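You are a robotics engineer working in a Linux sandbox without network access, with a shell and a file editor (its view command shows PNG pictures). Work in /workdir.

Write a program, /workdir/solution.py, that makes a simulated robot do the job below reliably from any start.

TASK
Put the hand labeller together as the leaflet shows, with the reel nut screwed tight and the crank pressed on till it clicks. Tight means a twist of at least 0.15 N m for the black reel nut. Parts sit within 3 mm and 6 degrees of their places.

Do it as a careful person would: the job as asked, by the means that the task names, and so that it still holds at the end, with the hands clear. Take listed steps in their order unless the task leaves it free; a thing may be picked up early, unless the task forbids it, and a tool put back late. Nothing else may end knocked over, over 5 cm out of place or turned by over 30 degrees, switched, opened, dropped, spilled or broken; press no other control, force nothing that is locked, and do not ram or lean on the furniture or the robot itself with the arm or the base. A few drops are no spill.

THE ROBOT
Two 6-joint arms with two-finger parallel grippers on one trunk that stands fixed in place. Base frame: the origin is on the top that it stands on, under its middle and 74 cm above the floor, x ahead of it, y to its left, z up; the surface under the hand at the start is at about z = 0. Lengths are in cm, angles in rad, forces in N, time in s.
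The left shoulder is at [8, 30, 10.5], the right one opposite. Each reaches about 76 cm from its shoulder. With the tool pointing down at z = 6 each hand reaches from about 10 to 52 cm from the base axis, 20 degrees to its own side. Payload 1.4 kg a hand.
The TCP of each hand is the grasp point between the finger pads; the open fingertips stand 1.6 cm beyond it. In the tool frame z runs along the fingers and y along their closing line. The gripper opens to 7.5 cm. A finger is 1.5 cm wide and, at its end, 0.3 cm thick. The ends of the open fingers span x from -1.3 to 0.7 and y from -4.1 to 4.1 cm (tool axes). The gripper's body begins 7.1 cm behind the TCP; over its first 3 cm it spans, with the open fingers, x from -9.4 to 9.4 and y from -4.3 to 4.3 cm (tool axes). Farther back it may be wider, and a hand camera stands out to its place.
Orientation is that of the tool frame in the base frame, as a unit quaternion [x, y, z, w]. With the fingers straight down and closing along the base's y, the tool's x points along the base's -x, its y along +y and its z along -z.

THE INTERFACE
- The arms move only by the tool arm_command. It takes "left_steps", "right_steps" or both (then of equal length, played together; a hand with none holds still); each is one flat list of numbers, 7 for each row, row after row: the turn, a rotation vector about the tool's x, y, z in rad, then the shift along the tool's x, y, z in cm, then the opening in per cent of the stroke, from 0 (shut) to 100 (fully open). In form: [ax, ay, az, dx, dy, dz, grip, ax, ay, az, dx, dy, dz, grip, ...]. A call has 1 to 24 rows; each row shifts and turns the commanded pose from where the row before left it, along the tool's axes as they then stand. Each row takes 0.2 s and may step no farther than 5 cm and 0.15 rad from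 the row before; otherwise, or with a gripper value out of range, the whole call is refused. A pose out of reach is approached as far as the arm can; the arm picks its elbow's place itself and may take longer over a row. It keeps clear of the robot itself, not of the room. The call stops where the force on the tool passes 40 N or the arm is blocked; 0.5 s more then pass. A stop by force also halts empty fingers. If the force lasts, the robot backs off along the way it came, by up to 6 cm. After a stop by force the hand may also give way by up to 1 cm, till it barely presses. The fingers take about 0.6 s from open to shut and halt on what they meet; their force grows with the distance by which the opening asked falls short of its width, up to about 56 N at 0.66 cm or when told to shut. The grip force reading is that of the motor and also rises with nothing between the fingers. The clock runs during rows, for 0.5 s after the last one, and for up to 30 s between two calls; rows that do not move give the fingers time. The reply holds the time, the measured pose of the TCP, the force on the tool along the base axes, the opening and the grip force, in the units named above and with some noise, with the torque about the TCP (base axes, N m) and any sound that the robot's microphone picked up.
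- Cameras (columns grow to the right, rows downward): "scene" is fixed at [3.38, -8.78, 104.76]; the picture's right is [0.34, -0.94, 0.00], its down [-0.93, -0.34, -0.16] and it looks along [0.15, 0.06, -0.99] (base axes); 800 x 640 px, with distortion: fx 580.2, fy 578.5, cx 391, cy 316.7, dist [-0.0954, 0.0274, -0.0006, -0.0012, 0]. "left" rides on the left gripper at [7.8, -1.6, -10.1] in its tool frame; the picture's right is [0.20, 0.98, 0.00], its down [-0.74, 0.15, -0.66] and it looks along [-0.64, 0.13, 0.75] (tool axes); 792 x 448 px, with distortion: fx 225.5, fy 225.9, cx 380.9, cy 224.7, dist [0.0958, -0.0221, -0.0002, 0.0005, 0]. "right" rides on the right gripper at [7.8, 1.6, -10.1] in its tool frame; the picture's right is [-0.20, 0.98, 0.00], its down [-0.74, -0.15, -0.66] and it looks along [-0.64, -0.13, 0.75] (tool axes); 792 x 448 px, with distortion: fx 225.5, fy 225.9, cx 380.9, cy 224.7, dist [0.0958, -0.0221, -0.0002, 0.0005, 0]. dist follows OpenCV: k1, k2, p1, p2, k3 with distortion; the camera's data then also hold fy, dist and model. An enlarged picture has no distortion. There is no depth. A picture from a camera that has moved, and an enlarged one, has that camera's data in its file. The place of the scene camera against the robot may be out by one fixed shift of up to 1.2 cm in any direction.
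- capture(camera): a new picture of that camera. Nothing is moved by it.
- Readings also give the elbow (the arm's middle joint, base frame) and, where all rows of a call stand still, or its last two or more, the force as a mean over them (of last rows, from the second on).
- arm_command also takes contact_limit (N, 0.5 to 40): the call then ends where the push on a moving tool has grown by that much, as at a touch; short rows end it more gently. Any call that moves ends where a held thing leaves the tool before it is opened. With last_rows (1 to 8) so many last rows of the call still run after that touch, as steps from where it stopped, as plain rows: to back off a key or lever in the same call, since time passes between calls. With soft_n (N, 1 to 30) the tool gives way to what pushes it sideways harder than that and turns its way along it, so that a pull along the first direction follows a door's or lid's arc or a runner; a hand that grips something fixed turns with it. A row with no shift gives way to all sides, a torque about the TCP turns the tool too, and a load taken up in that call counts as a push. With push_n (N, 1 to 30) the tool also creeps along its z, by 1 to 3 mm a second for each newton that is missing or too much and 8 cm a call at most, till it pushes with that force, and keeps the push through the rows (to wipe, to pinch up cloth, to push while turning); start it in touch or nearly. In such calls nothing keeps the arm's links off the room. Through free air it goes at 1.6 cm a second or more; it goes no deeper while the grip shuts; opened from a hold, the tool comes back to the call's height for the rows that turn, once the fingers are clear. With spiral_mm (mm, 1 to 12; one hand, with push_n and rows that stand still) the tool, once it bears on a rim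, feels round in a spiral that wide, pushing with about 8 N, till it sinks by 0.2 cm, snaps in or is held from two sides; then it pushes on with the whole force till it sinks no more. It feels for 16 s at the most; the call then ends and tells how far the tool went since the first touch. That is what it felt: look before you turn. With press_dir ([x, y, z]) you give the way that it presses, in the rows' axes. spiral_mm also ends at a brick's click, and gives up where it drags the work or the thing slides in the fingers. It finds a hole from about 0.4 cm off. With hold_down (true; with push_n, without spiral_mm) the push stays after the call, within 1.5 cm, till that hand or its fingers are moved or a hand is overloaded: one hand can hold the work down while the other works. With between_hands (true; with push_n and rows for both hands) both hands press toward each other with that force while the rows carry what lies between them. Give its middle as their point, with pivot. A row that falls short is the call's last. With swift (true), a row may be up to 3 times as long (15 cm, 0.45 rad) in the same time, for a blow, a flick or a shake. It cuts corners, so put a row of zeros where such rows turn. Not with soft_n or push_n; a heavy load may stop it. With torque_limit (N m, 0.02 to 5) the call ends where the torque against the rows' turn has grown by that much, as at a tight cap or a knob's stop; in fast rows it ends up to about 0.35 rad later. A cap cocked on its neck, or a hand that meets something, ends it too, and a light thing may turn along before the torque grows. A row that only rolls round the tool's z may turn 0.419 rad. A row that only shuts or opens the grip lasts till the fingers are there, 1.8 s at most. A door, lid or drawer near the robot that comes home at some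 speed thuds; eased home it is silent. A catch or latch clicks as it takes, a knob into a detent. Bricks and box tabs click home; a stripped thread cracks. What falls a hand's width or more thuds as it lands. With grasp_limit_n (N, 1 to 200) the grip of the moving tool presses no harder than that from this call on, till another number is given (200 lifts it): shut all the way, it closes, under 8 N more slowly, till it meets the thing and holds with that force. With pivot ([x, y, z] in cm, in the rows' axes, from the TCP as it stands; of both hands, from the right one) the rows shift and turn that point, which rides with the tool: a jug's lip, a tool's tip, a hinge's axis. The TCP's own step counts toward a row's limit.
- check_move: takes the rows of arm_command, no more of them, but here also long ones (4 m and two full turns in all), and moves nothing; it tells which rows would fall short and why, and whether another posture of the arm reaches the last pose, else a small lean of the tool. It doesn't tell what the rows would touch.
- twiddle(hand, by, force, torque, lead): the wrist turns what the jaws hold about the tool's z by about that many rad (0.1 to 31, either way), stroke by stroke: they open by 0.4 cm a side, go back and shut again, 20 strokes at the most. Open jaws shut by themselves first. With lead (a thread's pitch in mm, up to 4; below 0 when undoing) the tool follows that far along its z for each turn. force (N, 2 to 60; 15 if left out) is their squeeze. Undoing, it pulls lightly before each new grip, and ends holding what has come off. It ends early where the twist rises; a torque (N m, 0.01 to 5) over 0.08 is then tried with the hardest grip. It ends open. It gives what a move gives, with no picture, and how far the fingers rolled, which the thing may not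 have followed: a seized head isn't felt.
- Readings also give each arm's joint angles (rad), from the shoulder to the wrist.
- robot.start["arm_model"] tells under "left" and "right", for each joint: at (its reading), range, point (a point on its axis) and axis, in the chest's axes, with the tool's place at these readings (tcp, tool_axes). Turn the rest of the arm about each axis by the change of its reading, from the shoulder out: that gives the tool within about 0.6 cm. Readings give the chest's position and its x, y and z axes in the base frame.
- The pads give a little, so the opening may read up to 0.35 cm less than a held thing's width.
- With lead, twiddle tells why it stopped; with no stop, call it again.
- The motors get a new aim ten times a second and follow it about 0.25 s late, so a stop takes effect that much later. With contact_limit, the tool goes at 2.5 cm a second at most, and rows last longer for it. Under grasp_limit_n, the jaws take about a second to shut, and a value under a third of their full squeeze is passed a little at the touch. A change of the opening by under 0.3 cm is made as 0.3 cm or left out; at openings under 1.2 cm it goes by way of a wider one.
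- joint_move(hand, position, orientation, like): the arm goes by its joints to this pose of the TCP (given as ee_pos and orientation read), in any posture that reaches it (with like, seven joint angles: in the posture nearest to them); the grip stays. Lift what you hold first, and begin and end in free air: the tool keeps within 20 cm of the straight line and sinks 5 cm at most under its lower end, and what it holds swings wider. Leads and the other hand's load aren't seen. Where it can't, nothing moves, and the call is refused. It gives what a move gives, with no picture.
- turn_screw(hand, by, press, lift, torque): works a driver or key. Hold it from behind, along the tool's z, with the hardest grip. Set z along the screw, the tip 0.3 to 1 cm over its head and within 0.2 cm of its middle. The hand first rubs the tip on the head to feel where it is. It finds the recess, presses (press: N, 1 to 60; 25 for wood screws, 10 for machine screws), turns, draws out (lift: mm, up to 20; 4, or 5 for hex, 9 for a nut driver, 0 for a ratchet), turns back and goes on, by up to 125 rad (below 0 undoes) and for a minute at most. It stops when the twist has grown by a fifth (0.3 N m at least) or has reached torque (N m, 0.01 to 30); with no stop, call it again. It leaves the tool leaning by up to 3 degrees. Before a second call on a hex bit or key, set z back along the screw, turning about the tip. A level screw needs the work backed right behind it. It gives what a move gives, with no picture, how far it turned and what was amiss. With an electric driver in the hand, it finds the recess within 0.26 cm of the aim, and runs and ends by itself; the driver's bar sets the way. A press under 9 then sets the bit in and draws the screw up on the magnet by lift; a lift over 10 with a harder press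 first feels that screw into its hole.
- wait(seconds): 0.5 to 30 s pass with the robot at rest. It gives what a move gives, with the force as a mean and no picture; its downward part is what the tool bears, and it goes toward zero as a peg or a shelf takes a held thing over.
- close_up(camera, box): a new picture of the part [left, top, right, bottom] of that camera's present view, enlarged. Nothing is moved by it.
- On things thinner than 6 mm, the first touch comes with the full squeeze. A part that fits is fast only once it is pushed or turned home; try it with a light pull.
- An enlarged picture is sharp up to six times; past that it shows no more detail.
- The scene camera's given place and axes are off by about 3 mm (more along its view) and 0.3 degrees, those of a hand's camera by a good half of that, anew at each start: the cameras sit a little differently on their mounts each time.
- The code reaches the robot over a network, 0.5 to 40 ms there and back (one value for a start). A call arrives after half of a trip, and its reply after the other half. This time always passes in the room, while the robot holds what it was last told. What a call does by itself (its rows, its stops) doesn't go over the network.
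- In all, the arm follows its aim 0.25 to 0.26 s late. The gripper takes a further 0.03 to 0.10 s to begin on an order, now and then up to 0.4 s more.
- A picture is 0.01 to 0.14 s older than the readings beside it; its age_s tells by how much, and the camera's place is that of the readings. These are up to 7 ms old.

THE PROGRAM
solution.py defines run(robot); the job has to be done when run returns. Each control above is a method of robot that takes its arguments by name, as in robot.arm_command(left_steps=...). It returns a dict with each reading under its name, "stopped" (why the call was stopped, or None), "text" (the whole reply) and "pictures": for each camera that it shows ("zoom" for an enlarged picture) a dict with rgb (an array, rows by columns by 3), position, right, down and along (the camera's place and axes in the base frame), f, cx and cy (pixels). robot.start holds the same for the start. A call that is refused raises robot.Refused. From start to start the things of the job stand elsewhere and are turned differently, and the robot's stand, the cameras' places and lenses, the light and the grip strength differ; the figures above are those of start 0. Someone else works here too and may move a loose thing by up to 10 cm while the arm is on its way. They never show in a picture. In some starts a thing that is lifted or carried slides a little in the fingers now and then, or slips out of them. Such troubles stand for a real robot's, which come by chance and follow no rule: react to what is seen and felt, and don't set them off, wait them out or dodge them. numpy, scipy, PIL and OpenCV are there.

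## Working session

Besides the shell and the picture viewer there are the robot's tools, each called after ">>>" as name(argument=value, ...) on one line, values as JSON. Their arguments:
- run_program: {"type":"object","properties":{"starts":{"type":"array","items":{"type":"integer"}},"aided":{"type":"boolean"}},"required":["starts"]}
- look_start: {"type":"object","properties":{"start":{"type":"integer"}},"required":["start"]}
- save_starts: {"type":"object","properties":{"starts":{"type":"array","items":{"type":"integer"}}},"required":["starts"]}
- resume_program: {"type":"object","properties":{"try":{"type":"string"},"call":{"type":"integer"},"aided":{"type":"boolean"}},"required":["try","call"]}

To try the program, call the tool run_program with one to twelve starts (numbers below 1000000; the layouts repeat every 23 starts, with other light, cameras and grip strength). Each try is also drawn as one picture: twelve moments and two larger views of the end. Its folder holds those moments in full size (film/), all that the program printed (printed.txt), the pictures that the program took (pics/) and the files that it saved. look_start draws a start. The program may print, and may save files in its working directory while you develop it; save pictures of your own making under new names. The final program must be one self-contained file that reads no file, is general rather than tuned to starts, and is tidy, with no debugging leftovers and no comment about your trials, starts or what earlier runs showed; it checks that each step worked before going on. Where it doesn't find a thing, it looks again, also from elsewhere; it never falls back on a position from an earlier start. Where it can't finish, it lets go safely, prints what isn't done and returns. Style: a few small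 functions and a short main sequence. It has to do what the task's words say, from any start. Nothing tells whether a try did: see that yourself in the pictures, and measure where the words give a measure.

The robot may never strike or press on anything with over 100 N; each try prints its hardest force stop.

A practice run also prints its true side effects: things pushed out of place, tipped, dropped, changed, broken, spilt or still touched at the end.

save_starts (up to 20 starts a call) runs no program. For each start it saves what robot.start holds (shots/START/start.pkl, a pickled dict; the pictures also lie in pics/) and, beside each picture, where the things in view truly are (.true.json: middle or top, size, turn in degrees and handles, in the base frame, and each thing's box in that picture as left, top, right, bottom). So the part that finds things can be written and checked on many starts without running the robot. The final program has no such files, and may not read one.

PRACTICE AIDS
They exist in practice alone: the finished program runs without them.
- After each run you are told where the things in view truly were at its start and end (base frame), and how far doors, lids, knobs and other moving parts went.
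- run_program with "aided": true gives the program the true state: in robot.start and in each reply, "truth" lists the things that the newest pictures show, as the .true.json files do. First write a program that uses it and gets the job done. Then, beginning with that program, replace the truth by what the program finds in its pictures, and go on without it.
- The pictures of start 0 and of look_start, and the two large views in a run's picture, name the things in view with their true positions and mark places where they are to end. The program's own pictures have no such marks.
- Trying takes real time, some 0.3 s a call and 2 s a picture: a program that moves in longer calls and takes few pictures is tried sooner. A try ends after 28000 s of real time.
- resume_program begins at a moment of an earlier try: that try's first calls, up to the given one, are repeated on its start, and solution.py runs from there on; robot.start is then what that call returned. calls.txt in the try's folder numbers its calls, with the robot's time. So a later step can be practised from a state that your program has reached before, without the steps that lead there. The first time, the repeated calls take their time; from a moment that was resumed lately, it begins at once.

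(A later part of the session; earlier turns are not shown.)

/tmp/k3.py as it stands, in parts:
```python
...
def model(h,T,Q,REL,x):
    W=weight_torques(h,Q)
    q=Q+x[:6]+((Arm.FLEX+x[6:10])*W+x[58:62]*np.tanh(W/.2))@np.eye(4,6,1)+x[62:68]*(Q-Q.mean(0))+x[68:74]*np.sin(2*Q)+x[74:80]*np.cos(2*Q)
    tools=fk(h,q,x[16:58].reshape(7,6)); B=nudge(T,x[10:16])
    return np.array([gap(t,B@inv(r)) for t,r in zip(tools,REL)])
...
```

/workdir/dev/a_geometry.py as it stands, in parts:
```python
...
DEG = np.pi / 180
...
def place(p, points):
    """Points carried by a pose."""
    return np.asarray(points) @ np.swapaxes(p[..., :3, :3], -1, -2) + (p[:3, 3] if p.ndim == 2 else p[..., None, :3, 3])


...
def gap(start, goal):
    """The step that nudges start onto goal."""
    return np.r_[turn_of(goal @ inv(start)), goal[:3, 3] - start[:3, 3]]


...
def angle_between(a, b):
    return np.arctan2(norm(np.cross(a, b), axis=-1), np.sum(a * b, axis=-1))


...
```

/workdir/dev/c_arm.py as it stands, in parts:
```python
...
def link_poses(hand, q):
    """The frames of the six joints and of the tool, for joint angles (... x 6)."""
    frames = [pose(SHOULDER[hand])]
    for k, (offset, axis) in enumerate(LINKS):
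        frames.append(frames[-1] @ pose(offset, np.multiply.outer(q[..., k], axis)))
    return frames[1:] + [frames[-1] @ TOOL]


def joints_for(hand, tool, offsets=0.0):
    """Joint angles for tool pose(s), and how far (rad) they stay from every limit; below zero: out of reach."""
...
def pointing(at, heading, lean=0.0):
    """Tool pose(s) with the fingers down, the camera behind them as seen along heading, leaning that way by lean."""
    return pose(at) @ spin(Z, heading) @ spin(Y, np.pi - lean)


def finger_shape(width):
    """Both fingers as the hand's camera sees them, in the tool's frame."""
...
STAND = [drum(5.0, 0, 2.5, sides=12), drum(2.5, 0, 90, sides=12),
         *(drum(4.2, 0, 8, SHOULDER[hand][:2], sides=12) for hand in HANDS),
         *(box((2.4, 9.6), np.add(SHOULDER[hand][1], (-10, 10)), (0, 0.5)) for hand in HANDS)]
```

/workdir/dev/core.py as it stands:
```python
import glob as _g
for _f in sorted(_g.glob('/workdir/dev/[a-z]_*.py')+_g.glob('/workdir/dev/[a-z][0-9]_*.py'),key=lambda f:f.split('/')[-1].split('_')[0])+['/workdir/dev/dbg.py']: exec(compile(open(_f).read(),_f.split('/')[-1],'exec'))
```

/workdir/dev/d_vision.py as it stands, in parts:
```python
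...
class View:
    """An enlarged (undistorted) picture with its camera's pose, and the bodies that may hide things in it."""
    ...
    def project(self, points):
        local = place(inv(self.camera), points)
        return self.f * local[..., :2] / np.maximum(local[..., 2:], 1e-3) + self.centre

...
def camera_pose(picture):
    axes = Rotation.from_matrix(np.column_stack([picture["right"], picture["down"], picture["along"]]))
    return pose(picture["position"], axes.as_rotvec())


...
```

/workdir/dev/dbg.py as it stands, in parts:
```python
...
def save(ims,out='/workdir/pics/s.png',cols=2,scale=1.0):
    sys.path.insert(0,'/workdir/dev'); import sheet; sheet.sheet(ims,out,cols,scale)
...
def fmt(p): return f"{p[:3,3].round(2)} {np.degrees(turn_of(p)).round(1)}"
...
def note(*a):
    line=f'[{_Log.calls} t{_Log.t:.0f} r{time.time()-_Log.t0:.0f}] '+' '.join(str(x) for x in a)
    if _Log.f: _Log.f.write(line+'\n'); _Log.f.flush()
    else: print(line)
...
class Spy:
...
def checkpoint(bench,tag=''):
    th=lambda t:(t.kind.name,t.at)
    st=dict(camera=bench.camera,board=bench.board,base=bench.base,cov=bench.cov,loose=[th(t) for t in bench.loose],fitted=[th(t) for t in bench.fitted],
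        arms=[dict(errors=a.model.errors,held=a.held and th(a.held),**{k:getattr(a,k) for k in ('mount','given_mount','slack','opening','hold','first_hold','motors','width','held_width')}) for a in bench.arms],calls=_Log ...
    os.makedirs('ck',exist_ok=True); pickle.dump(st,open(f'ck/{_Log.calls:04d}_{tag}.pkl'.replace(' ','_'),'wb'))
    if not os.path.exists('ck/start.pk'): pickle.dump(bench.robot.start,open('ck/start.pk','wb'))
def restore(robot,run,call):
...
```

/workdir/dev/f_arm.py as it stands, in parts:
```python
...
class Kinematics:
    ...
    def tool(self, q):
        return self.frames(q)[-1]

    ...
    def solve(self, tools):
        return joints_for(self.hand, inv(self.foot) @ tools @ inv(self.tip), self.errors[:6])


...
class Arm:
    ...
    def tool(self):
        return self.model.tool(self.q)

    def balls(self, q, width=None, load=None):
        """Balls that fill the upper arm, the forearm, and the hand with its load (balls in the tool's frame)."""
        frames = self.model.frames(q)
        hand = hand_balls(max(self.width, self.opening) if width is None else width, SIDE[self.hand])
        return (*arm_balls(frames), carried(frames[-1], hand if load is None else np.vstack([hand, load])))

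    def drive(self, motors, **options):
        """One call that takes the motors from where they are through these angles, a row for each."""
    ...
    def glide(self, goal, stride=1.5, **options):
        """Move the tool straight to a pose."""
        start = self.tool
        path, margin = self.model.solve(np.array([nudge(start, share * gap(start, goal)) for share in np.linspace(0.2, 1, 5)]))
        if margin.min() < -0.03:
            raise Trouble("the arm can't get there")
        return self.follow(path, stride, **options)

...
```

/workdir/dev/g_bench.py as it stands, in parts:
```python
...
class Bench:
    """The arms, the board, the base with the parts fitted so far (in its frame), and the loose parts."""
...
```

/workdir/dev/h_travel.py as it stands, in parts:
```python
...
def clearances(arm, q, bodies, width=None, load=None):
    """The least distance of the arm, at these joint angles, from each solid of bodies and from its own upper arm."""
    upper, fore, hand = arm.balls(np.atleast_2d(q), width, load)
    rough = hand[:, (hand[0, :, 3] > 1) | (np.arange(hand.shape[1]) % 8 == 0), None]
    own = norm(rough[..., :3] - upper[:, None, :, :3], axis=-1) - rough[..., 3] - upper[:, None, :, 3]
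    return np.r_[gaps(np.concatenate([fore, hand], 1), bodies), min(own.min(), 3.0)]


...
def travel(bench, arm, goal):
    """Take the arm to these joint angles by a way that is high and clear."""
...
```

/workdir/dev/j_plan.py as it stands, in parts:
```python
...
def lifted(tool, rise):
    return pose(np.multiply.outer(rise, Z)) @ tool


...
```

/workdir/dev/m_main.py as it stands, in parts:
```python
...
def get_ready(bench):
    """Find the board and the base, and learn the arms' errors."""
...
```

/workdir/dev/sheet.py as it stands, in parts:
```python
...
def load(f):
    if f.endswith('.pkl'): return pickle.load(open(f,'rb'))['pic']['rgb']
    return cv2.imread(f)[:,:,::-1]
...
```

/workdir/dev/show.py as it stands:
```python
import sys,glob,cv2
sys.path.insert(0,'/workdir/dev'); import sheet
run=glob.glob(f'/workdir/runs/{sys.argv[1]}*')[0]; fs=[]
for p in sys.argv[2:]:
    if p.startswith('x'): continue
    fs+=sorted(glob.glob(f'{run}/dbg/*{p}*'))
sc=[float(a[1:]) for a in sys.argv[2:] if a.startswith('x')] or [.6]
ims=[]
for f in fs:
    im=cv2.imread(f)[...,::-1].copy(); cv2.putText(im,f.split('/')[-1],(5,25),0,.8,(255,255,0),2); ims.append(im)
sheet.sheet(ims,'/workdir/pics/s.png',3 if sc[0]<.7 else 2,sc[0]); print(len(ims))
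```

```bash
cd /workdir; cat > /tmp/l.sh <<'EOF'
#!/bin/bash
# l.sh RUN from to [exclude]
awk -v a=$2 -v b=$3 '{n=substr($1,2)+0} n>=a && n<=b' /workdir/runs/$1/log.txt | grep -v "${4:-travel\|mount}" | sed 's/stopped in row \([0-9]*\).*tool got/STOP\1/; s/  */ /g; s/\[ /[/g; s/ \]/]/g; s/-0\. /0 /g; s/0\. /0 /g; s/ r[0-9]*\]/]/' | cut -c1-${5:-190}
EOF
chmod +x /tmp/l.sh; cp /tmp/l.sh dev/l.sh; for s in 0 1 2; do tail -1 runs/019_start$s/log.txt | cut -c1-30; done; /tmp/l.sh 019_start0 50 115; echo; grep -n TROUBLE runs/019_start[12]/log.txt | head -8
```

```text
[183 t252 r249] travel left 0 
[577 t867 r927] on pin crank 0
[379 t465 r507] TROUBLE the bl
[50 t64] search white roller 0.86 [16.71 -5.18 0.84] [2.1 -8. -0.] err[0.41 -0.13 0.02] tilt 0
[54 t64] search white roller 0.40 None None
[55 t64] plate 0.68 [0.1 -0.01 0.01] [0.2 -0.4 0.] err[0.42 -0.1 0.01] tilt 0
[55 t64] plan white roller cost 1.0 right lean 10 grip 1.8 seat tilt 14
[57 t81] measure white roller flat 0.80 free 0.80 seen 96 [16.46 -5.21 0.88] free-flat [0 0 0 0 -0.01 0.01] err[0.36 -0.11 0.08] tilt 0
[59 t83] measure white roller flat 0.75 free 0.75 seen 111 [16.4 -5.2 0.89] free-flat [0 0 0 0 0 0.] err[0.3 -0.1 0.09] tilt 0
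[62 t86] measure white roller flat 0.70 free 0.70 seen 118 [16.37 -5.2 0.88] free-flat [0 0 0 0 0 0.] err[0.27 -0.1 0.08] tilt 0
[63 t88] gripped 1.73 21.3 [0 0 0 -0.07 0.04 -0.07]
[65 t90] load plain 0.70 free 0.73 seen 58 w 1.71 plain [0 0 0 -0.09 0.01 -0.06] free [0 0 0 -0.09 0 -0.05] err[0.25 -0.15 0.07] tilt 0
[68 t92] load plain 0.76 free 0.76 seen 42 w 1.71 plain [0 0 0 -0.08 0.01 -0.05] free [0 0.01 0 -0.09 0.01 -0.04] err[0.21 -0.16 0.04] tilt 0
[68 t92] sight right score 0.67 seen 874 reach 0.5 chi 1 [0.05 0.01 0.05] [0 -0.1 -0.1]
[71 t94] load plain 0.75 free 0.76 seen 51 w 1.71 plain [0 0 0 -0.08 0.01 -0.05] free [0 0 0 -0.09 0.01 -0.04] err[0.23 -0.17 0.13] tilt 0
[71 t94] sight right score 0.67 seen 827 reach 0.5 chi 1 [0.01 -0.01 0.06] [0 0 -0.]
[72 t98] down 8 True [0 0 0 -0.02 -0.04 0.03] [-1.8, -2.6, -0.4]
[75 t100] on pin white roller 0.81 [0 0 0 -0.01 -0.02 0.17] err[0.15 -0.16 0.17] tilt 0
[78 t105] search white roller 0.84 [27.39 4. 2.25] [2.9 -5.8 0.4] err[0.35 -0.08 -0.05] tilt 0
[78 t105] plan white roller cost 0.9 left lean 0 grip 1.8 seat tilt 6
[80 t110] measure white roller flat 0.00 free 0.00 seen 0 [27.25 3.92 2.3] free-flat [0.05 -0.1 0 0.14 0.07 -0.05] err[0.35 -0.08 -0.] tilt 0
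[80 t110] TROUBLE the white roller isn't where it was
[86 t118] base [28.88 4.27 1.11] [0.4 -0.1 -89.2] 0.59
[88 t118] search white roller 0.84 [27.39 4. 2.26] [3. -5.8 -0.3] err[0.35 -0.07 -0.05] tilt 0
[88 t118] plan white roller cost 0.9 left lean 0 grip 1.8 seat tilt 7
[91 t125] measure white roller flat 0.00 free 0.32 seen 5 [27.31 4. 2.25] free-flat [0.05 -0.07 0 0.06 0.07 -0.05] err[0.3 -0.07 -0.05] tilt 0
[91 t125] TROUBLE the white roller isn't where it was
[98 t134] base [28.88 4.27 1.11] [0.4 -0.1 -89.2] 0.6
[100 t134] search white roller 0.84 [27.53 4.19 2.24] [6.9 -8.2 -0.7] err[0.43 0.02 -0.09] tilt 0
[100 t134] plan white roller cost 1.1 left lean 0 grip 1.8 seat tilt 11
[103 t142] measure white roller flat 0.21 free 0.30 seen 6 [27.54 4.18 2.24] free-flat [0.12 -0.15 0 0.25 0.24 -0.07] err[0.44 0.02 -0.09] tilt 0
[103 t142] TROUBLE the white roller isn't where it was
[110 t152] base [28.88 4.27 1.11] [0.4 -0.1 -89.2] 0.59
[112 t152] search white roller 0.84 [27.46 3.94 2.24] [1.7 -7. 0.3] err[0.39 -0.1 -0.07] tilt 0
[112 t152] plan white roller cost 1.0 left lean 0 grip 1.8 seat tilt 7
[114 t158] measure white roller flat 0.00 free 0.00 seen 0 [27.29 3.9 2.3] free-flat [0.03 -0.12 0 0.17 0.04 -0.06] err[0.39 -0.1 -0.] tilt 0
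[114 t158] TROUBLE the white roller isn't where it was

runs/019_start1/log.txt:74:[109 t151 r140] TROUBLE the arm doesn't get there
runs/019_start1/log.txt:163:[277 t357 r355] TROUBLE the arm can't get there
runs/019_start1/log.txt:255:[502 t746 r816] TROUBLE the crank isn't where it was
runs/019_start1/log.txt:263:[521 t780 r851] TROUBLE the hand met something
runs/019_start2/log.txt:62:[93 t120 r123] TROUBLE the white roller slipped out of the fingers
runs/019_start2/log.txt:145:[244 t325 r355] TROUBLE the grey hub isn't where it was
runs/019_start2/log.txt:194:[333 t434 r461] TROUBLE the black nut can't be taken where it lies
runs/019_start2/log.txt:197:[339 t441 r468] TROUBLE the black nut can't be taken where it lies
```

```bash
cd /workdir; /tmp/l.sh 019_start1 98 122; echo ...; /tmp/l.sh 019_start1 262 290; echo ...;  /tmp/l.sh 019_start1 480 600
```

```text
[100 t142] measure orange nest flat 0.33 free 0.70 seen 183 [18.43 -22.13 0.42] free-flat [0 -0.21 -0.06 0.26 -0.12 0.35] err[0.06 -0.02 -0.1] tilt 12
[102 t144] measure orange nest flat 0.29 free 0.68 seen 186 [18.39 -22.08 0.44] free-flat [0 -0.21 -0.06 0.25 -0.12 0.33] err[0.02 0.02 -0.08] tilt 12
[109 t151] TROUBLE the arm doesn't get there
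[115 t159] base [32.85 -8.6 1.13] [0.2 -0.4 -89.7] 0.57
[116 t159] plan orange nest cost 5.2 left lean 38 grip 4.4 seat tilt 38
[119 t167] measure orange nest flat 0.20 free 0.56 seen 169 [18.46 -22.11 0.45] free-flat [-0.01 -0.2 -0.01 0.27 0.08 0.43] err[0.1 -0.01 -0.07] tilt 12
[121 t169] measure orange nest flat 0.11 free 0.58 seen 169 [18.35 -22.15 0.44] free-flat [-0.01 -0.19 -0.01 0.16 0.02 0.38] err[-0.01 -0.04 -0.08] tilt 12
...
[262 t340] down 8 False [0 0 0 -0.09 -0.04 0.05] [3.0, -3.5, 5.0]
[265 t342] on pin red cover 0.73 [0 0 0 -0.08 -0.02 0.04] err[-0.03 0.03 0.04] tilt 0
[265 t342] plan black nut cost 3.6 left lean 0 grip 2.6 seat tilt 3
[267 t347] measure black nut flat 0.50 free 0.48 seen 108 [47.85 0.86 0.84] free-flat [-0.04 -0.02 0 0.03 -0.04 0.01] err[0.26 0.06 -0.01] tilt 0
[270 t350] measure black nut flat 0.49 free 0.49 seen 122 [47.85 0.82 0.83] free-flat [-0.03 -0.01 0 -0.01 -0.04 -0.03] err[0.25 0.02 -0.02] tilt 0
[276 t355] measure black nut flat 0.50 free 0.50 seen 139 [47.85 0.81 0.81] free-flat [-0.02 -0.01 0 -0.01 -0.03 -0.02] err[0.25 0.01 -0.04] tilt 0
[277 t357] gripped 2.48 22.6 [0 0 0 0.09 -0.06 -0.05]
[277 t357] TROUBLE the arm can't get there
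[284 t367] base [32.87 -8.59 1.14] [0.5 -0.5 -89.7] 0.62
[288 t371] load plain 0.58 free 0.60 seen 86 w 2.48 plain [0 0.01 0 -0.04 -0.03 -0.02] free [-0.02 -0.05 0 -0.39 0.05 0.36] err[0.13 -0.09 0.09] tilt 1
[288 t371] sight left score 0.66 seen 651 reach 2.2 chi 1 [-0.02 0.11 -0.02] [-0.1 0.2 0.3]
...
[482 t710] measure crank flat 0.67 free 0.70 seen 138 [29.75 -31.57 1.97] free-flat [-0.01 0.01 -0.01 0 0.02 0.03] err[0.09 -0.01 -0.01] tilt 94
[485 t713] measure crank flat 0.67 free 0.67 seen 141 [29.72 -31.61 1.98] free-flat [-0.01 0.01 0 0 0.02 0.02] err[0.05 -0.06 -0.] tilt 94
[486 t715] gripped 1.46 23.1 [0 0 0 -0.05 -0.06 -0.09]
[488 t717] load plain 0.63 free 0.68 seen 130 w 1.46 plain [0.01 0 0.01 0.11 -0.01 -0.06] free [0.01 0 0 0.13 0.01 -0.1] err[0.03 -0.02 -0.02] tilt 94
[491 t724] load plain 0.66 free 0.67 seen 138 w 1.46 plain [0.01 0 0.01 0.11 -0.01 -0.06] free [0.01 -0.01 0 0.13 0.01 -0.11] err[0.33 0 -0.03] tilt 94
[493 t727] down 6 True [0.01 0 0 -0.07 0 -0.09] [-2.7, -4.8, -2.1]
[495 t730] plan crank cost 6.2 left lean 52 grip 1.6 seat tilt 42
[500 t744] measure crank flat 0.36 free 0.53 seen 120 [26.75 9.38 2.04] free-flat [-0.01 0.08 0.03 0.02 -0.12 0.07] err[0.24 0.03 0.03] tilt 94
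[502 t746] measure crank flat 0.30 free 0.33 seen 128 [26.75 9.46 1.98] free-flat [-0.01 0.08 0.03 0.03 -0.1 -0.] err[0.34 0.1 0.02] tilt 94
[502 t746] TROUBLE the crank isn't where it was
[509 t756] base [32.89 -8.6 1.14] [0.6 -0.6 -89.7] 0.63
[514 t756] search crank 0.61 [26.48 9.48 1.94] [41.3 103.4 99.4] err[-0.08 0.14 0.05] tilt 94
[514 t756] plan crank cost 9.0 left lean 52 grip 1.6 seat tilt 40
[517 t774] measure crank flat 0.55 free 0.59 seen 123 [26.77 9.35 1.88] free-flat [-0.06 0.01 0 -0.02 0 0.18] err[0.26 0 -0.07] tilt 94
[519 t776] measure crank flat 0.48 free 0.58 seen 127 [26.74 9.35 1.99] free-flat [-0.05 -0.05 0.01 0 0.03 0.13] err[0.21 -0.01 -0.1] tilt 94
[521 t780] TROUBLE the hand met something
[528 t789] base [32.88 -8.6 1.14] [0.6 -0.6 -89.7] 0.63
[529 t789] plan crank cost 15.6 left lean 95 grip 1.6 HALT [13.25 17. 1.18] [94. 0 0.] tilt 6
[531 t802] measure crank flat 0.65 free 0.71 seen 137 [26.6 9.33 1.98] free-flat [-0.02 -0.03 -0.01 -0.03 0 0.08] err[0.09 -0.03 -0.03] tilt 94
[533 t803] measure crank flat 0.67 free 0.69 seen 158 [26.67 9.3 1.92] free-flat [-0.01 -0.02 -0.01 -0.03 -0.01 0.07] err[0.14 -0.06 -0.06] tilt 94
[537 t807] measure crank flat 0.71 free 0.72 seen 163 [26.67 9.28 1.97] free-flat [-0.01 -0.01 0 -0.02 -0.01 0.04] err[0.15 -0.07 -0.02] tilt 94
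[539 t810] gripped 1.46 22.7 [0 0 0 0.02 0.02 -0.14]
[541 t812] load plain 0.68 free 0.68 seen 143 w 1.46 plain [0.01 0 0.01 0.07 0 -0.01] free [0.01 0 0.01 0.08 0.01 -0.03] err[0.05 -0.01 -0.02] tilt 94
[544 t818] load plain 0.72 free 0.72 seen 131 w 1.46 plain [0.01 0 0 0.06 0 -0.01] free [0.01 0 0.01 0.08 0 -0.04] err[0.18 -0.06 -0.02] tilt 94
[546 t821] down 6 False [0 0 0 -0.01 -0.01 -0.11] [0.6, -0.2, 3.9]
[548 t824] plan crank cost 6.0 right lean 52 grip 1.6 seat tilt 42
[553 t837] measure crank flat 0.57 free 0.67 seen 86 [13.21 17.15 1.16] free-flat [-0.02 0.02 0.01 -0.01 -0.01 -0.01] err[0.07 0.06 -0.01] tilt 94
[555 t839] measure crank flat 0.55 free 0.64 seen 89 [13.34 17.14 1.18] free-flat [-0.02 0.02 0.01 0 -0.01 -0.02] err[0.19 0.05 0.01] tilt 94
[557 t841] measure crank flat 0.58 free 0.64 seen 83 [13.25 17.14 1.16] free-flat [-0.02 0.02 0.01 -0.01 0 -0.01] err[0.1 0.06 -0.02] tilt 94
[558 t843] gripped 1.46 22.3 [0 -0.01 0 0.04 0.11 0.03]
[560 t845] load plain 0.54 free 0.66 seen 63 w 1.46 plain [0 0 0 -0.02 0 -0.02] free [0 0.02 0.01 0.02 -0.01 -0.06] err[0.1 0.01 0.17] tilt 93
[564 t853] load plain 0.58 free 0.66 seen 73 w 1.46 plain [0.01 0 0 -0.02 -0.01 0.02] free [0.02 -0.02 -0.01 -0.07 0 0.06] err[-0.01 0.05 -0.02] tilt 1
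[564 t853] sight right score 0.72 seen 1290 reach 2.2 chi 0 [-0.02 -0.07 0.] [0 -0.1 -0.]
[567 t855] load plain 0.69 free 0.69 seen 76 w 1.46 plain [0 0 0 0 0 0.01] free [0 -0.01 0 -0.01 0 0.02] err[0.07 -0.04 0.] tilt 1
[567 t855] sight right score 0.71 seen 1285 reach 0.5 chi 1 [0.04 0.03 -0.03] [0.1 0 0.]
[571 t860] down 8 False [0.04 -0.01 0.01 0.03 0.24 0.85] [-1.6, -1.6, 6.4]
[572 t862] down 8 False [0.05 -0.01 0.01 0.05 0.3 0.64] [-3.8, -3.3, 8.2]
[573 t863] down 8 False [0.04 -0.01 0 0.05 0.32 0.53] [-1.1, -3.7, 11.6]
[574 t864] down 12 False [0.04 -0.01 0.01 0.09 0.28 0.47] [-1.2, -0.2, 11.2]
[577 t867] on pin crank 0.09 [0 -0.01 0.04 -0.05 0 -0.42] err[1.13 -4.56 3.36] tilt 95
```

```bash
cd /workdir; /tmp/l.sh 019_start2 86 108; echo ...; /tmp/l.sh 019_start2 238 256; grep '^9[0-4] ' runs/019_start2/raw.txt | cut -c1-420
```

```text
[89 t113] measure white roller flat 0.75 free 0.75 seen 118 [11.57 -15.8 0.12] free-flat [0 0 0 0 0 0.] err[-0.13 0.1 0.12] tilt 0
[90 t115] gripped 1.7 22.6 [0 0 0 -0.09 -0.04 0.07]
[92 t117] load plain 0.70 free 0.72 seen 61 w 1.7 plain [0 0 0 0.01 0.03 -0.03] free [-0.01 0 0 0.03 0.03 -0.07] err[-0.1 0.05 0.12] tilt 0
[93 t120] TROUBLE the white roller slipped out of the fingers
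[99 t127] base [32.93 -1.98 1.12] [0.5 -0.1 -90.] 0.61
[101 t127] search white roller 0.83 [26.82 0.53 2.27] [0 -0.8 3.] err[-0.1 0.03 -0.03] tilt 0
[101 t127] plan white roller cost 1.3 right lean 10 grip 1.8 seat tilt 10
[103 t133] measure white roller flat 0.84 free 0.84 seen 73 [26.84 0.55 2.34] free-flat [0 0 0 0 0 0.01] err[-0.06 0.05 0.04] tilt 0
[105 t135] measure white roller flat 0.84 free 0.85 seen 92 [26.77 0.61 2.35] free-flat [0 0 0 -0.01 -0.01 0.01] err[-0.13 0.11 0.05] tilt 0
[107 t136] measure white roller flat 0.81 free 0.81 seen 104 [26.75 0.62 2.34] free-flat [0 0 0 0 0 0.] err[-0.15 0.12 0.04] tilt 0
[108 t139] gripped 1.7 21.4 [0.01 0 0 0.11 -0.09 0.09]
...
[239 t314] on pin peel plate 0.65 [0 -0.01 0.01 -0.01 0 -0.02] err[-0.01 0.06 -0.02] tilt 0
[239 t314] plan grey hub cost 1.2 left lean 10 grip 2.4 seat tilt 11
[242 t323] measure grey hub flat 0.76 free 0.75 seen 183 [38.05 24.85 0.88] free-flat [0 0 0 0 0 0.] err[0.14 0.36 0.08] tilt 0
[244 t325] measure grey hub flat 0.03 free 0.03 seen 177 [38.05 24.86 0.88] free-flat [0 0 0 0 0 0.] err[3.35 6.76 0.08] tilt 0
[244 t325] TROUBLE the grey hub isn't where it was
[250 t332] base [32.95 -1.98 1.12] [0.7 -0.3 -90.] 0.64
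[252 t332] search grey hub 0.81 [34.44 18.1 1.3] [0.1 -0.8 -5.4] err[-0.28 0 0.5] tilt 0
[252 t332] plan grey hub cost 1.2 left lean 10 grip 2.4 seat tilt 11
[254 t338] measure grey hub flat 0.77 free 0.77 seen 183 [34.67 18.11 0.89] free-flat [0 0 0 0 0 0.01] err[-0.03 0.01 0.09] tilt 0
90 arm_command {'right_steps': (1, [0.0, 0.0, 0.0, 0.0, 0.0, 0.0], 0), 'grasp_limit_n': 25} -> [11.98, -16.53, 2.94] F[0.1, 0.2, 0.0] T[0.03, 0.02, -0.02] w1.7 g22.6 None ["right joints allow a turn about the tool's z of: [1.571, -0.349]"]
91 arm_command {'right_steps': (6, [-0.0, 0.0, 0.0, -0.77, -0.16, -4.95], 0)} -> [12.09, -16.45, 7.81] F[0.7, -0.7, -2.1] T[0.0, 0.0, 0.03] w1.7 g22.4 None ["right joints allow a turn about the tool's z of: [1.571, -0.698]"]
92 close_up {'camera': 'right', 'box': [310, 161, 449, 239]} 
93 arm_command {'right_steps': (12, [-0.09, -0.0, -0.53, -23.24, 1.07, 1.15], 0)} -> [28.19, 0.61, 10.17] F[1.6, 1.3, 1.1] T[0.01, 0.01, -0.01] w0.0 g0.0 stopped in row 12 (right hand): the held thing left the tool; the commanded pose is now the measured one ["right joints allow a turn about the tool's z of: [2.269, -1.92]", 'stopped in row 12 (right hand): the held thing left the tool; the commanded pose is now the 
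94 arm_command {'left_steps': (1, [0.0, 0.0, 0.0, 0.0, 0.0, 0.0], 67)} -> [31.64, 33.29, 53.86] F[1.0, -0.5, 0.1] T[0.01, 0.0, 0.03] w4.97 g0.0 None ["left joints allow a turn about the tool's z of: [1.92, -1.745]"]
```

```bash
cd /workdir; python3 dev/show.py 019_start1 0102_measure 0502_measure 0519_measure 0557_measure 0567_load 0577_pin x.6; grep '^10[3-9] \|^52[01] \|^57[0-6] ' runs/019_start1/raw.txt | cut -c1-230; ls runs/019_start1/film
```

```text
6
103 arm_command {'right_steps': (4, [-0.0, -0.01, 0.01, -0.42, 0.4, 2.02], 79)} -> [18.09, -22.47, 3.71] F[0.2, -0.4, 1.9] T[-0.03, -0.01, 0.0] w5.88 g0.1 None ["right hand out of reach, approached as far as the arm can: row 3 (ro
104 arm_command {'right_steps': (3, [-0.0, -0.0, 0.01, -0.11, 0.18, 1.12], 79)} -> [18.08, -22.47, 3.71] F[-0.3, -0.4, 0.9] T[-0.02, 0.02, 0.0] w5.88 g0.0 None ["right hand out of reach, approached as far as the arm can: row 1 (ro
105 arm_command {'right_steps': (3, [-0.0, -0.0, 0.01, -0.11, 0.17, 1.12], 79)} -> [18.08, -22.47, 3.71] F[-0.8, 0.2, 1.0] T[-0.03, -0.01, -0.05] w5.88 g0.0 None ["right hand out of reach, approached as far as the arm can: row 2 (
106 arm_command {'right_steps': (3, [-0.0, -0.0, 0.01, -0.11, 0.17, 1.12], 79)} -> [18.08, -22.47, 3.71] F[0.2, -0.7, 0.8] T[-0.04, -0.03, -0.01] w5.88 g0.0 None ["right hand out of reach, approached as far as the arm can: row 2 (
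107 arm_command {'right_steps': (3, [-0.0, -0.0, 0.01, -0.11, 0.17, 1.12], 79)} -> [18.16, -22.48, 3.4] F[-0.9, 0.0, 0.7] T[-0.01, 0.01, 0.06] w5.88 g0.1 None ["right hand out of reach, approached as far as the arm can: row 2 (row
108 arm_command {'right_steps': (2, [0.0, -0.01, -0.0, -0.1, 0.23, 0.79], 79)} -> [18.15, -22.48, 3.4] F[-0.4, 0.6, 0.8] T[-0.03, 0.0, 0.0] w5.88 g0.1 None ["right hand out of reach, approached as far as the arm can: row 1 (row 1:
109 arm_command {'right_steps': (2, [0.0, -0.01, -0.0, -0.1, 0.23, 0.79], 79)} -> [18.15, -22.49, 3.4] F[0.2, 1.2, 0.5] T[-0.04, 0.0, -0.01] w5.88 g0.0 None ["right hand out of reach, approached as far as the arm can: row 1 (row 1
520 arm_command {'left_steps': (4, [0.07, 0.0, 0.06, -1.73, 0.33, 1.85], 41)} -> [26.15, 14.33, 3.54] F[6.7, 0.8, 27.3] T[2.88, -1.45, -0.78] w3.0 g0.1 None ["left joints allow a turn about the tool's z of: [2.967, -1.222]"]
521 arm_command {'left_steps': (3, [0.0, -0.02, 0.01, -0.93, 0.22, 0.67], 41)} -> [26.15, 14.36, 3.87] F[3.3, 1.0, 15.5] T[1.45, -0.77, -0.38] w3.04 g0.1 stopped in row 3 (left hand): the force on the tool passed its limit at 43 N
570 arm_command {'right_steps': (1, [0.0, 0.0, 0.0, 0.15, -0.03, 0.03], 0)} -> [32.73, -16.28, 10.76] F[-1.4, 0.2, -0.3] T[0.0, 0.01, -0.01] w1.46 g22.4 None ["right joints allow a turn about the tool's z of: [0.524, -3.84]", 'sto
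571 arm_command {'right_steps': (6, [0.01, -0.0, 0.0, -1.34, 0.09, 0.9], 0), 'contact_limit': 8} -> [32.83, -16.12, 10.21] F[-1.6, -1.6, 6.4] T[-0.11, -0.06, -0.11] w1.46 g22.7 None ["right joints allow a turn about the tool's z o
572 arm_command {'right_steps': (5, [0.0, -0.04, 0.01, -0.99, -0.03, 0.43], 0), 'contact_limit': 8} -> [32.87, -16.09, 10.01] F[-3.8, -3.3, 8.2] T[-0.09, -0.27, -0.15] w1.48 g23.8 None ["right joints allow a turn about the tool's 
573 arm_command {'right_steps': (4, [0.0, -0.05, 0.01, -0.85, -0.08, 0.29], 0), 'contact_limit': 8} -> [32.82, -16.01, 9.88] F[-1.1, -3.7, 11.6] T[-0.1, -0.32, -0.11] w1.49 g24.2 None ["right joints allow a turn about the tool's z
574 arm_command {'right_steps': (4, [0.0, -0.04, 0.01, -0.83, 0.02, 0.07], 0), 'contact_limit': 12} -> [32.86, -16.05, 9.83] F[-1.2, -0.2, 11.2] T[0.06, -0.37, -0.05] w1.5 g24.4 None ["right joints allow a turn about the tool's z 
575 arm_command {'right_steps': (1, [0.0, 0.0, 0.0, 0.0, 0.0, 0.0], 41)} -> [32.4, -17.12, 6.95] F[-2.5, 0.2, 0.5] T[0.05, 0.0, 0.04] w3.1 g0.1 None ["right joints allow a turn about the tool's z of: [0.524, -3.84]", 'stops so far
576 arm_command {'right_steps': (6, [0.0, -0.0, -0.0, 3.72, -0.39, -3.31], 41)} -> [32.48, -17.08, 11.81] F[-0.6, 0.5, -1.0] T[0.0, -0.02, 0.01] w3.1 g0.1 None ["right joints allow a turn about the tool's z of: [0.524, -3.84]", 's
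00_0s.png
01_44s.png
02_70s.png
03_108s.png
04_152s.png
05_215s.png
06_272s.png
07_378s.png
08_521s.png
09_684s.png
10_759s.png
11_867s.png
```

View /workdir/pics/s.png

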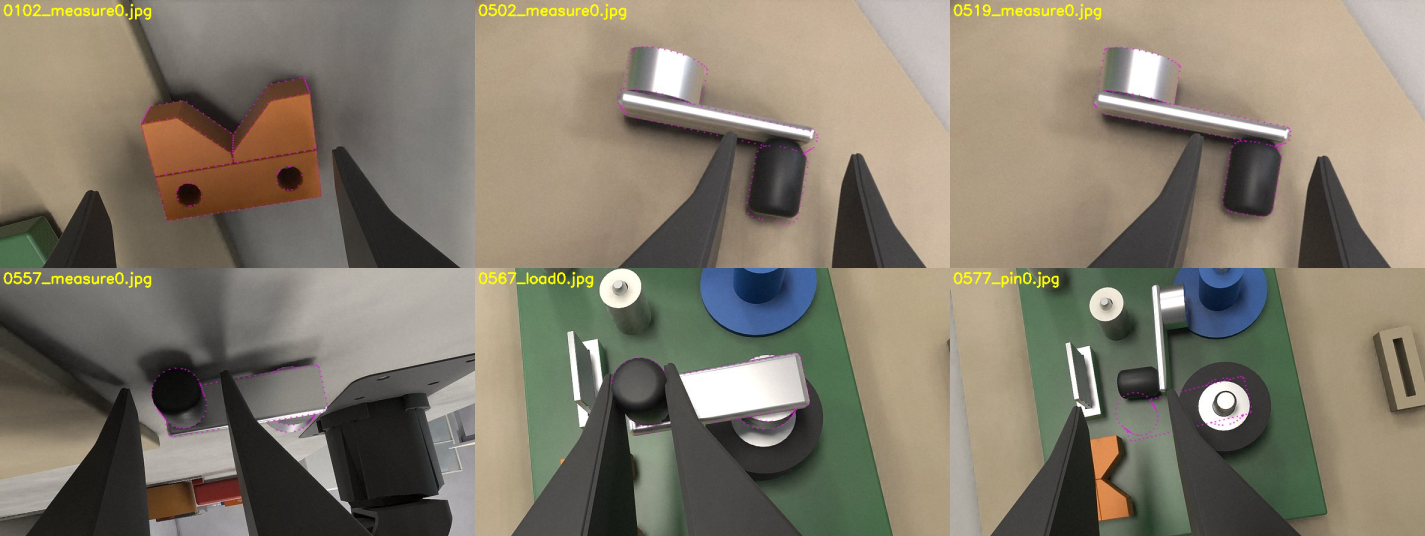

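```bash
cd /workdir; grep '^103 ' runs/019_start1/raw.txt | cut -c170-700; grep -h -o 'out of reach[^"]*' runs/01*/raw.txt | sed 's/[0-9.]*//g' | cut -c1-200 | sort | uniq -c | sort -rn | head -5; cat > /tmp/c.py <<'EOF'
exec(open('/workdir/dev/core.py').read())
import json
class R: start=None
print(sorted(os.listdir('/workdir/runs/019_start1/ck'))[-3:])
fs=sorted(glob.glob('/workdir/runs/019_start1/ck/0*'))
b=restore(R(),'019_start1',int(fs[-1].split('/')[-1][:4]))
def at_pic(arm,n):
    p=json.load(open(f'/workdir/runs/019_start1/pics/{n:03d}_zoom.json'))
    arm.motors=joints_for(arm.hand,camera_pose(p)@inv(arm.given_mount))[0]
    return arm.tool
arm=b.arms[0]; t=at_pic(arm,519); print(fmt(t),'reading',fmt(link_poses('left',arm.motors)[-1]),'tilt',angle_between(t[:3,2],-Z)/DEG,'y-axis',t[:3,1],arm.q)
for name,pt in dict(corner=(-9.4,0,-7.1),c1=(-9.4,4.3,-7.1),c2=(-9.4,-4.3,-7.1),tip=(-.57,0,1.58)).items(): print(name,place(t,pt))
for bs in arm.balls(arm.q,3.1): k=(bs[:,2]-bs[:,3]).argmin(); print(bs[k])
arm=b.arms[1]; t=at_pic(arm,102); print(fmt(t),arm.q,arm.motors)
q=arm.model.solve(lifted(t,-1.5))[0]; print(q,clearances(arm,q,[(STAND,np.eye(4))],5.9))
EOF
python3 /tmp/c.py
```

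```text
and out of reach, approached as far as the arm can: row 3 (row 3: the arm would meet the robot's body; short by 0.7 cm and 0.0 rad)", "right joints allow a turn about the tool's z of: [0.0, -1.396]"]
      7 out of reach, approached as far as the arm can: row  (row : the arm would meet the robot's body; short by  cm and  rad)
['0451_fit_the_blue_spool.pkl', '0477_fit_the_black_drum.pkl', 'start.pk']Traceback (most recent call last):
  File "/tmp/c.py", line 11, in <module>
    arm=b.arms[0]; t=at_pic(arm,519); print(fmt(t),'reading',fmt(link_poses('left',arm.motors)[-1]),'tilt',angle_between(t[:3,2],-Z)/DEG,'y-axis',t[:3,1],arm.q)
                     ~~~~~~^^^^^^^^^
  File "/tmp/c.py", line 8, in at_pic
    p=json.load(open(f'/workdir/runs/019_start1/pics/{n:03d}_zoom.json'))
                ~~~~^^^^^^^^^^^^^^^^^^^^^^^^^^^^^^^^^^^^^^^^^^^^^^^^^^^^
FileNotFoundError: [Errno 2] No such file or directory: '/workdir/runs/019_start1/pics/519_zoom.json'
```

```bash
cd /workdir; ls runs/019_start1/pics | wc -l; ls runs/019_start1/pics | sort -n | tail -4; ls runs/019_start1/pics | sort -n | head -4; du -sh runs; df -h /workdir | tail -1; grep -c close_up runs/019_start1/raw.txt; grep -n close_up runs/019_start1/raw.txt | awk -F: '{n++; if ($1==519||$1==102) print n,$1}'; grep -c 'arm_command' runs/019_start1/raw.txt
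```

```text
360
620_zoom.json
620_zoom.png
630_zoom.json
630_zoom.png
000_left.json
000_left.png
000_right.json
000_right.png
2.1G	runs
/dev/vda        252G  3.5G   78G   5% /
177
48 102
160 519
400
```

```bash
cd /workdir; cat >> dev/dbg.py <<'EOF'
def run_picture(run,call):
    import json
    from PIL import Image
    d=glob.glob(f'/workdir/runs/{run}*')[0]; ns=[int(l.split()[0]) for l in open(d+'/raw.txt') if ' close_up ' in l[:16]]
    f=sorted(glob.glob(d+'/pics/*_zoom.json'),key=lambda f:int(f.split('/')[-1].split('_')[0]))[ns.index(call)]
    p=json.load(open(f)); p['rgb']=np.array(Image.open(f[:-4]+'png').convert('RGB')); return p
def run_view(arm,run,call):
    p=run_picture(run,call); arm.motors=joints_for(arm.hand,camera_pose(p)@inv(arm.given_mount))[0]
    v=View(p,arm.tool@arm.mount,[(finger_shape(arm.width),arm.tool,0.12)]); v.tool=arm.tool; return v
def last_bench(run,before=1e9):
    class R: start=None
    d=glob.glob(f'/workdir/runs/{run}*')[0]
    return restore(R(),run,max(n for n in (int(f.split('/')[-1][:4]) for f in glob.glob(d+'/ck/*.pkl')) if n<=before))
EOF
cat > /tmp/c.py <<'EOF'
exec(open('/workdir/dev/core.py').read())
b=last_bench('019_start1')
arm=b.arms[0]; t=run_view(arm,'019_start1',519).tool; print(fmt(t),'reading',fmt(link_poses('left',arm.motors)[-1]),'tilt',angle_between(t[:3,2],-Z)/DEG,'y-axis',t[:3,1],arm.q)
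for name,pt in dict(corner=(-9.4,0,-7.1),c1=(-9.4,4.3,-7.1),c2=(-9.4,-4.3,-7.1),tip=(-.57,0,1.58)).items(): print(name,place(t,pt))
for bs in arm.balls(arm.q,3.1): k=(bs[:,2]-bs[:,3]).argmin(); print(bs[k])
arm=b.arms[1]; t=run_view(arm,'019_start1',102).tool; print(fmt(t),arm.q,arm.motors)
q=arm.model.solve(lifted(t,-1.5))[0]; print(q,clearances(arm,q,[(STAND,np.eye(4))],5.9))
EOF
python3 /tmp/c.py
```

```text
[26.71 14.48  4.77] [  53.6 -129.4   20.5] reading [26.36 14.4   4.94] [  56.7 -127.8   22.4] tilt 41.73528922833369 y-axis [-0.707  0.707 -0.001] [-0.166  0.423  1.976  1.244  0.581 -0.805]
corner [35.017 22.785  3.811]
c1 [31.976 25.826  3.808]
c2 [38.057 19.744  3.813]
tip [26.27  14.041  3.211]
[ 8.72  27.473  9.914  3.8  ]
[36.836 24.763 14.204  4.6  ]
[24.978 15.365  3.19   0.   ]
[ 18.01 -21.66   4.71] [-113.1  136.2  -23.3] [ 0.946 -0.242  2.404  1.031  0.249 -0.434] [ 0.937 -0.248  2.408  1.072  0.223 -0.412]
[ 0.947 -0.217  2.449  0.96   0.249 -0.433] [3.   3.   3.   3.   3.   3.   0.95]
```

```bash
cd /workdir; python3 - <<'EOF'
exec(open('/workdir/dev/core.py').read())
from PIL import Image
b=last_bench('019_start1')
p=run_picture('019_start1',508); v=View(p,b.camera)
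im=p['rgb'].copy()
for pt in ((32,25.8,1),(26.7,14.5,1.6)): cv2.circle(im,tuple(v.project(np.array(pt)).astype(int).tolist()),6,(255,0,0),1)
f=np.array(Image.open('runs/019_start1/film/10_759s.png').convert('RGB'))
print(im.shape,f.shape)
save([im,f],cols=2,scale=0.9)
EOF
```

```text
(640, 800, 3) (400, 640, 3)
```

View /workdir/pics/s.png

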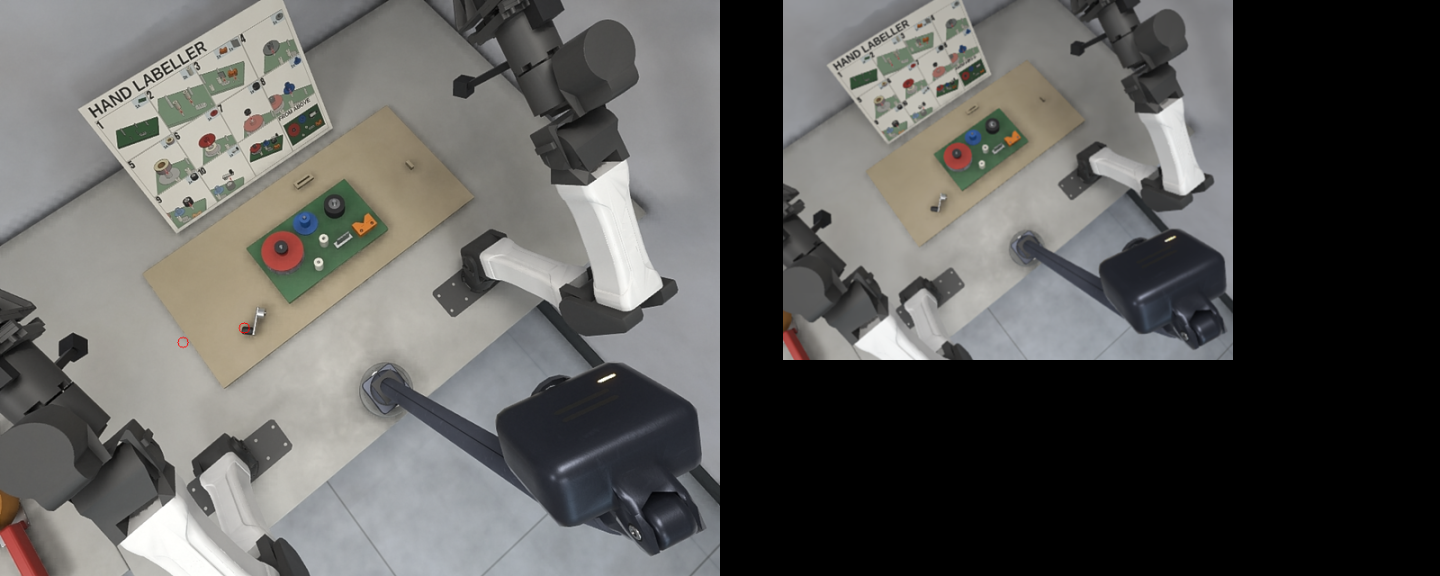

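```bash
cd /workdir; cat > solution.py <<'EOF'
exec(open('/workdir/dev/core.py').read())
def run(robot):
    robot=Spy(robot)
    bench=Bench(robot); get_ready(bench); checkpoint(bench,'ready')
    arm=bench.arms[0]
    for width,tilts in ((3.1,(0,-20,-30,-36,-42,-52,-60,20,35,45,52,60)),(7.3,(-30,-42,-52)),(1.8,(-42,))):
      for tilt in tilts:
        best=None
        for x,y in ((28,44),(24,44),(32,42),(20,46)):
            for h in np.arange(24)*15*DEG:
                t=pointing((x,y,3),h,tilt*DEG); q,m=arm.model.solve(np.array([lifted(t,r) for r in (-1.5,0,7)]))
                hb=arm.balls(q[1],width)[2]
                if hb[:,1].min()<31 or clearances(arm,q[1:],[(STAND,np.eye(4))],width).min()<2.5: continue
                if best is None or m.min()>best[0]: best=(m.min(),t)
        if best is None or best[0]<0.03: note('skip',tilt); continue
        t=best[1]; arm.opening=width
        low=lambda: min((b[:,2]-b[:,3]).min() for b in arm.balls(arm.q))
        travel(bench,arm,arm.model.solve(lifted(t,6))[0])
        z0=arm.tool[2,3]-low()
        for k in range(4):
            st=arm.glide(lifted(t,z0-3-1.5),0.4,contact_limit=8)
            F=np.array(arm.reply['left_force']); T=np.array(arm.reply['left_wrist_torque'])
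            if low()<2.5 and k: break
        note('tilt',tilt,'w',width,'true tilt',round(angle_between(arm.tool[:3,2],-Z)/DEG,1),'tcp z',arm.tool[2,3].round(2),'model low',low().round(2),bool(st),F,T)
        if tilt==0:
            arm.glide(lifted(t,-0.4)); a=arm.tool
            arm.drive([arm.motors]*3,push_n=6); note('push',gap(a,arm.tool).round(2),arm.reply['left_force'],[l for l in arm.reply['text'].split('\n') if not l.startswith(('left_','right_','chest'))])
            arm.drive([arm.motors]*3); note('after',gap(a,arm.tool).round(2),arm.reply['left_force'])
            b=arm.tool; arm.glide(lifted(b,2)); note('up 2',gap(b,arm.tool).round(2))
        arm.glide(lifted(t,6))
EOF
```

```text
(no output)
```

>>> run_program(starts=[1], aided=true)

```text
start 1: the program ran to its end; ended at 241 s after 106 calls; force stops 0; side effects: none; picture: runs/020_start1/film.png
truly, at the start (base frame, cm): labeller base middle [32.8, -8.6, 4.3], turned -90.0 degrees; grey reel hub middle [41.8, 23.7, 2.1], turned -118.0 degrees; ampoule label roll middle [34.2, 9.9, 1.9], turned -90.0 degrees; red reel cover middle [24.0, 22.3, 1.5], turned 38.0 degrees; white guide roller middle [21.0, -11.4, 2.2], turned 112.0 degrees; white guide roller middle [15.3, 6.3, 1.4], turned 102.0 degrees; steel peel plate middle [45.8, -14.5, 2.5], turned -90.0 degrees; blue take-up spool middle [30.6, -39.5, 2.3], turned 58.0 degrees; black drive drum middle [44.4, -22.0, 2.8], turned 82.0 degrees; orange ampoule nest middle [18.2, -22.1, 1.3], turned 170.0 degrees; black reel nut middle [47.6, 0.8, 1.5], turned 7.0 degrees; crank middle [32.1, -32.6, 1.8], turned 26.0 degrees; labeller work board middle [34.8, -8.6, 1.0], turned -90.0 degrees; labeller leaflet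 middle [62.5, -7.0, 13.3], turned -90.0 degrees; red tape gun middle [24.9, 68.5, 2.9], turned 0.0 degrees
truly, at the end (base frame, cm): labeller base middle [32.8, -8.6, 4.3], turned -90.0 degrees; grey reel hub middle [41.8, 23.7, 2.1], turned -118.0 degrees; ampoule label roll middle [34.2, 9.9, 1.9], turned -90.0 degrees; red reel cover middle [24.0, 22.3, 1.5], turned 38.0 degrees; white guide roller middle [21.0, -11.4, 2.2], turned 112.0 degrees; white guide roller middle [15.3, 6.3, 1.4], turned 102.0 degrees; steel peel plate middle [45.8, -14.5, 2.5], turned -90.0 degrees; blue take-up spool middle [30.6, -39.5, 2.3], turned 58.0 degrees; black drive drum middle [44.4, -22.0, 2.8], turned 82.0 degrees; orange ampoule nest middle [18.2, -22.1, 1.3], turned 170.0 degrees; black reel nut middle [47.6, 0.8, 1.5], turned 7.0 degrees; crank middle [32.1, -32.6, 1.8], turned 26.0 degrees; red tape gun middle [24.9, 68.5, 2.9], turned 0.0 degrees
```

```bash
cd /workdir; /tmp/l.sh 020_start1 35 999 travel 420
```

```text
[35 t65] errors right [0.4 0.5 -0.4 -2.7 1.6 -1.3 0 0.1 0.4 1.3 0 -0.7] [0 -0.12 -0.11] [-0.05 0.02 0.02] 0.12 [32.86 -8.56 1.1] [0 0 -89.7]
[39 t77] tilt 0 w 3.1 true tilt 0.5 tcp z 1.55 model low -0.04 False [-1.8 -1.8 5.3] [0.16 -0.02 0.04]
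[41 t79] push [0 0 0 -0.04 -0.01 -0.51] [-1.1, -0.6, 1.2] ['t: 79.3', "left joints allow a turn about the tool's z of: [3.84, -0.349]"]
[42 t80] after [0 0 0 -0.04 -0.01 -0.52] [-0.7, -0.6, 2.2]
[43 t82] up 2 [0 0 0 0.04 0.05 1.85]
[47 t92] tilt -20 w 3.1 true tilt 20.9 tcp z 1.7 model low -0.01 False [-3.1 -0.2 4.8] [0.12 -0.01 0.06]
[51 t102] tilt -30 w 3.1 true tilt 30.7 tcp z 1.68 model low 0.01 False [-3.3 -2.3 5.3] [0.14 0.07 0.08]
[55 t113] tilt -36 w 3.1 true tilt 36.9 tcp z 1.68 model low 0.04 True [-0.8 0.8 -0.9] [0 -0.05 -0.01]
[59 t122] tilt -42 w 3.1 true tilt 42.4 tcp z 2.54 model low 0.97 True [-0.6 -0.6 -0.2] [-0.05 0.02 -0.01]
[63 t131] tilt -52 w 3.1 true tilt 52.9 tcp z 4.33 model low 1.05 True [-1.3 0.4 -0.1] [0.01 -0.05 0.04]
[67 t139] tilt -60 w 3.1 true tilt 60.6 tcp z 5.68 model low 0.85 True [-0.7 0.4 -0.4] [-0.01 -0.01 0.]
[72 t153] tilt 20 w 3.1 true tilt 20.5 tcp z 1.7 model low 0.01 True [-1.2 -0.9 0.2] [0.02 0 0.06]
[76 t165] tilt 35 w 3.1 true tilt 35.1 tcp z 1.64 model low -0.01 True [1.2 0.8 2.6] [0.03 0.02 0.07]
[80 t176] tilt 45 w 3.1 true tilt 45.1 tcp z 1.56 model low 0.01 False [0.1 0.3 1.4] [-0.03 -0.03 0.04]
[84 t186] tilt 52 w 3.1 true tilt 52.2 tcp z 1.46 model low -0.54 False [1. 2. -0.9] [0.01 0.01 -0.01]
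[88 t195] tilt 60 w 3.1 true tilt 59.4 tcp z 3.17 model low -0.52 True [-0.5 -2. 7.5] [0.45 0.97 0.1]
[93 t210] tilt -30 w 7.3 true tilt 30.2 tcp z 1.68 model low -0.01 False [-2.9 2.6 4.2] [0.14 -0.03 0.12]
[97 t220] tilt -42 w 7.3 true tilt 42.3 tcp z 2.46 model low 0.86 True [-0.7 -1.3 2.9] [0.3 0.27 0.14]
[101 t229] tilt -52 w 7.3 true tilt 52.7 tcp z 4.3 model low 1.04 True [-0.9 -0.5 -0.5] [-0.01 0 -0.01]
[105 t239] tilt -42 w 1.8 true tilt 42.3 tcp z 2.54 model low 0.97 True [-0.6 -1.2 -0.3] [-0.05 -0.06 -0.01]
```

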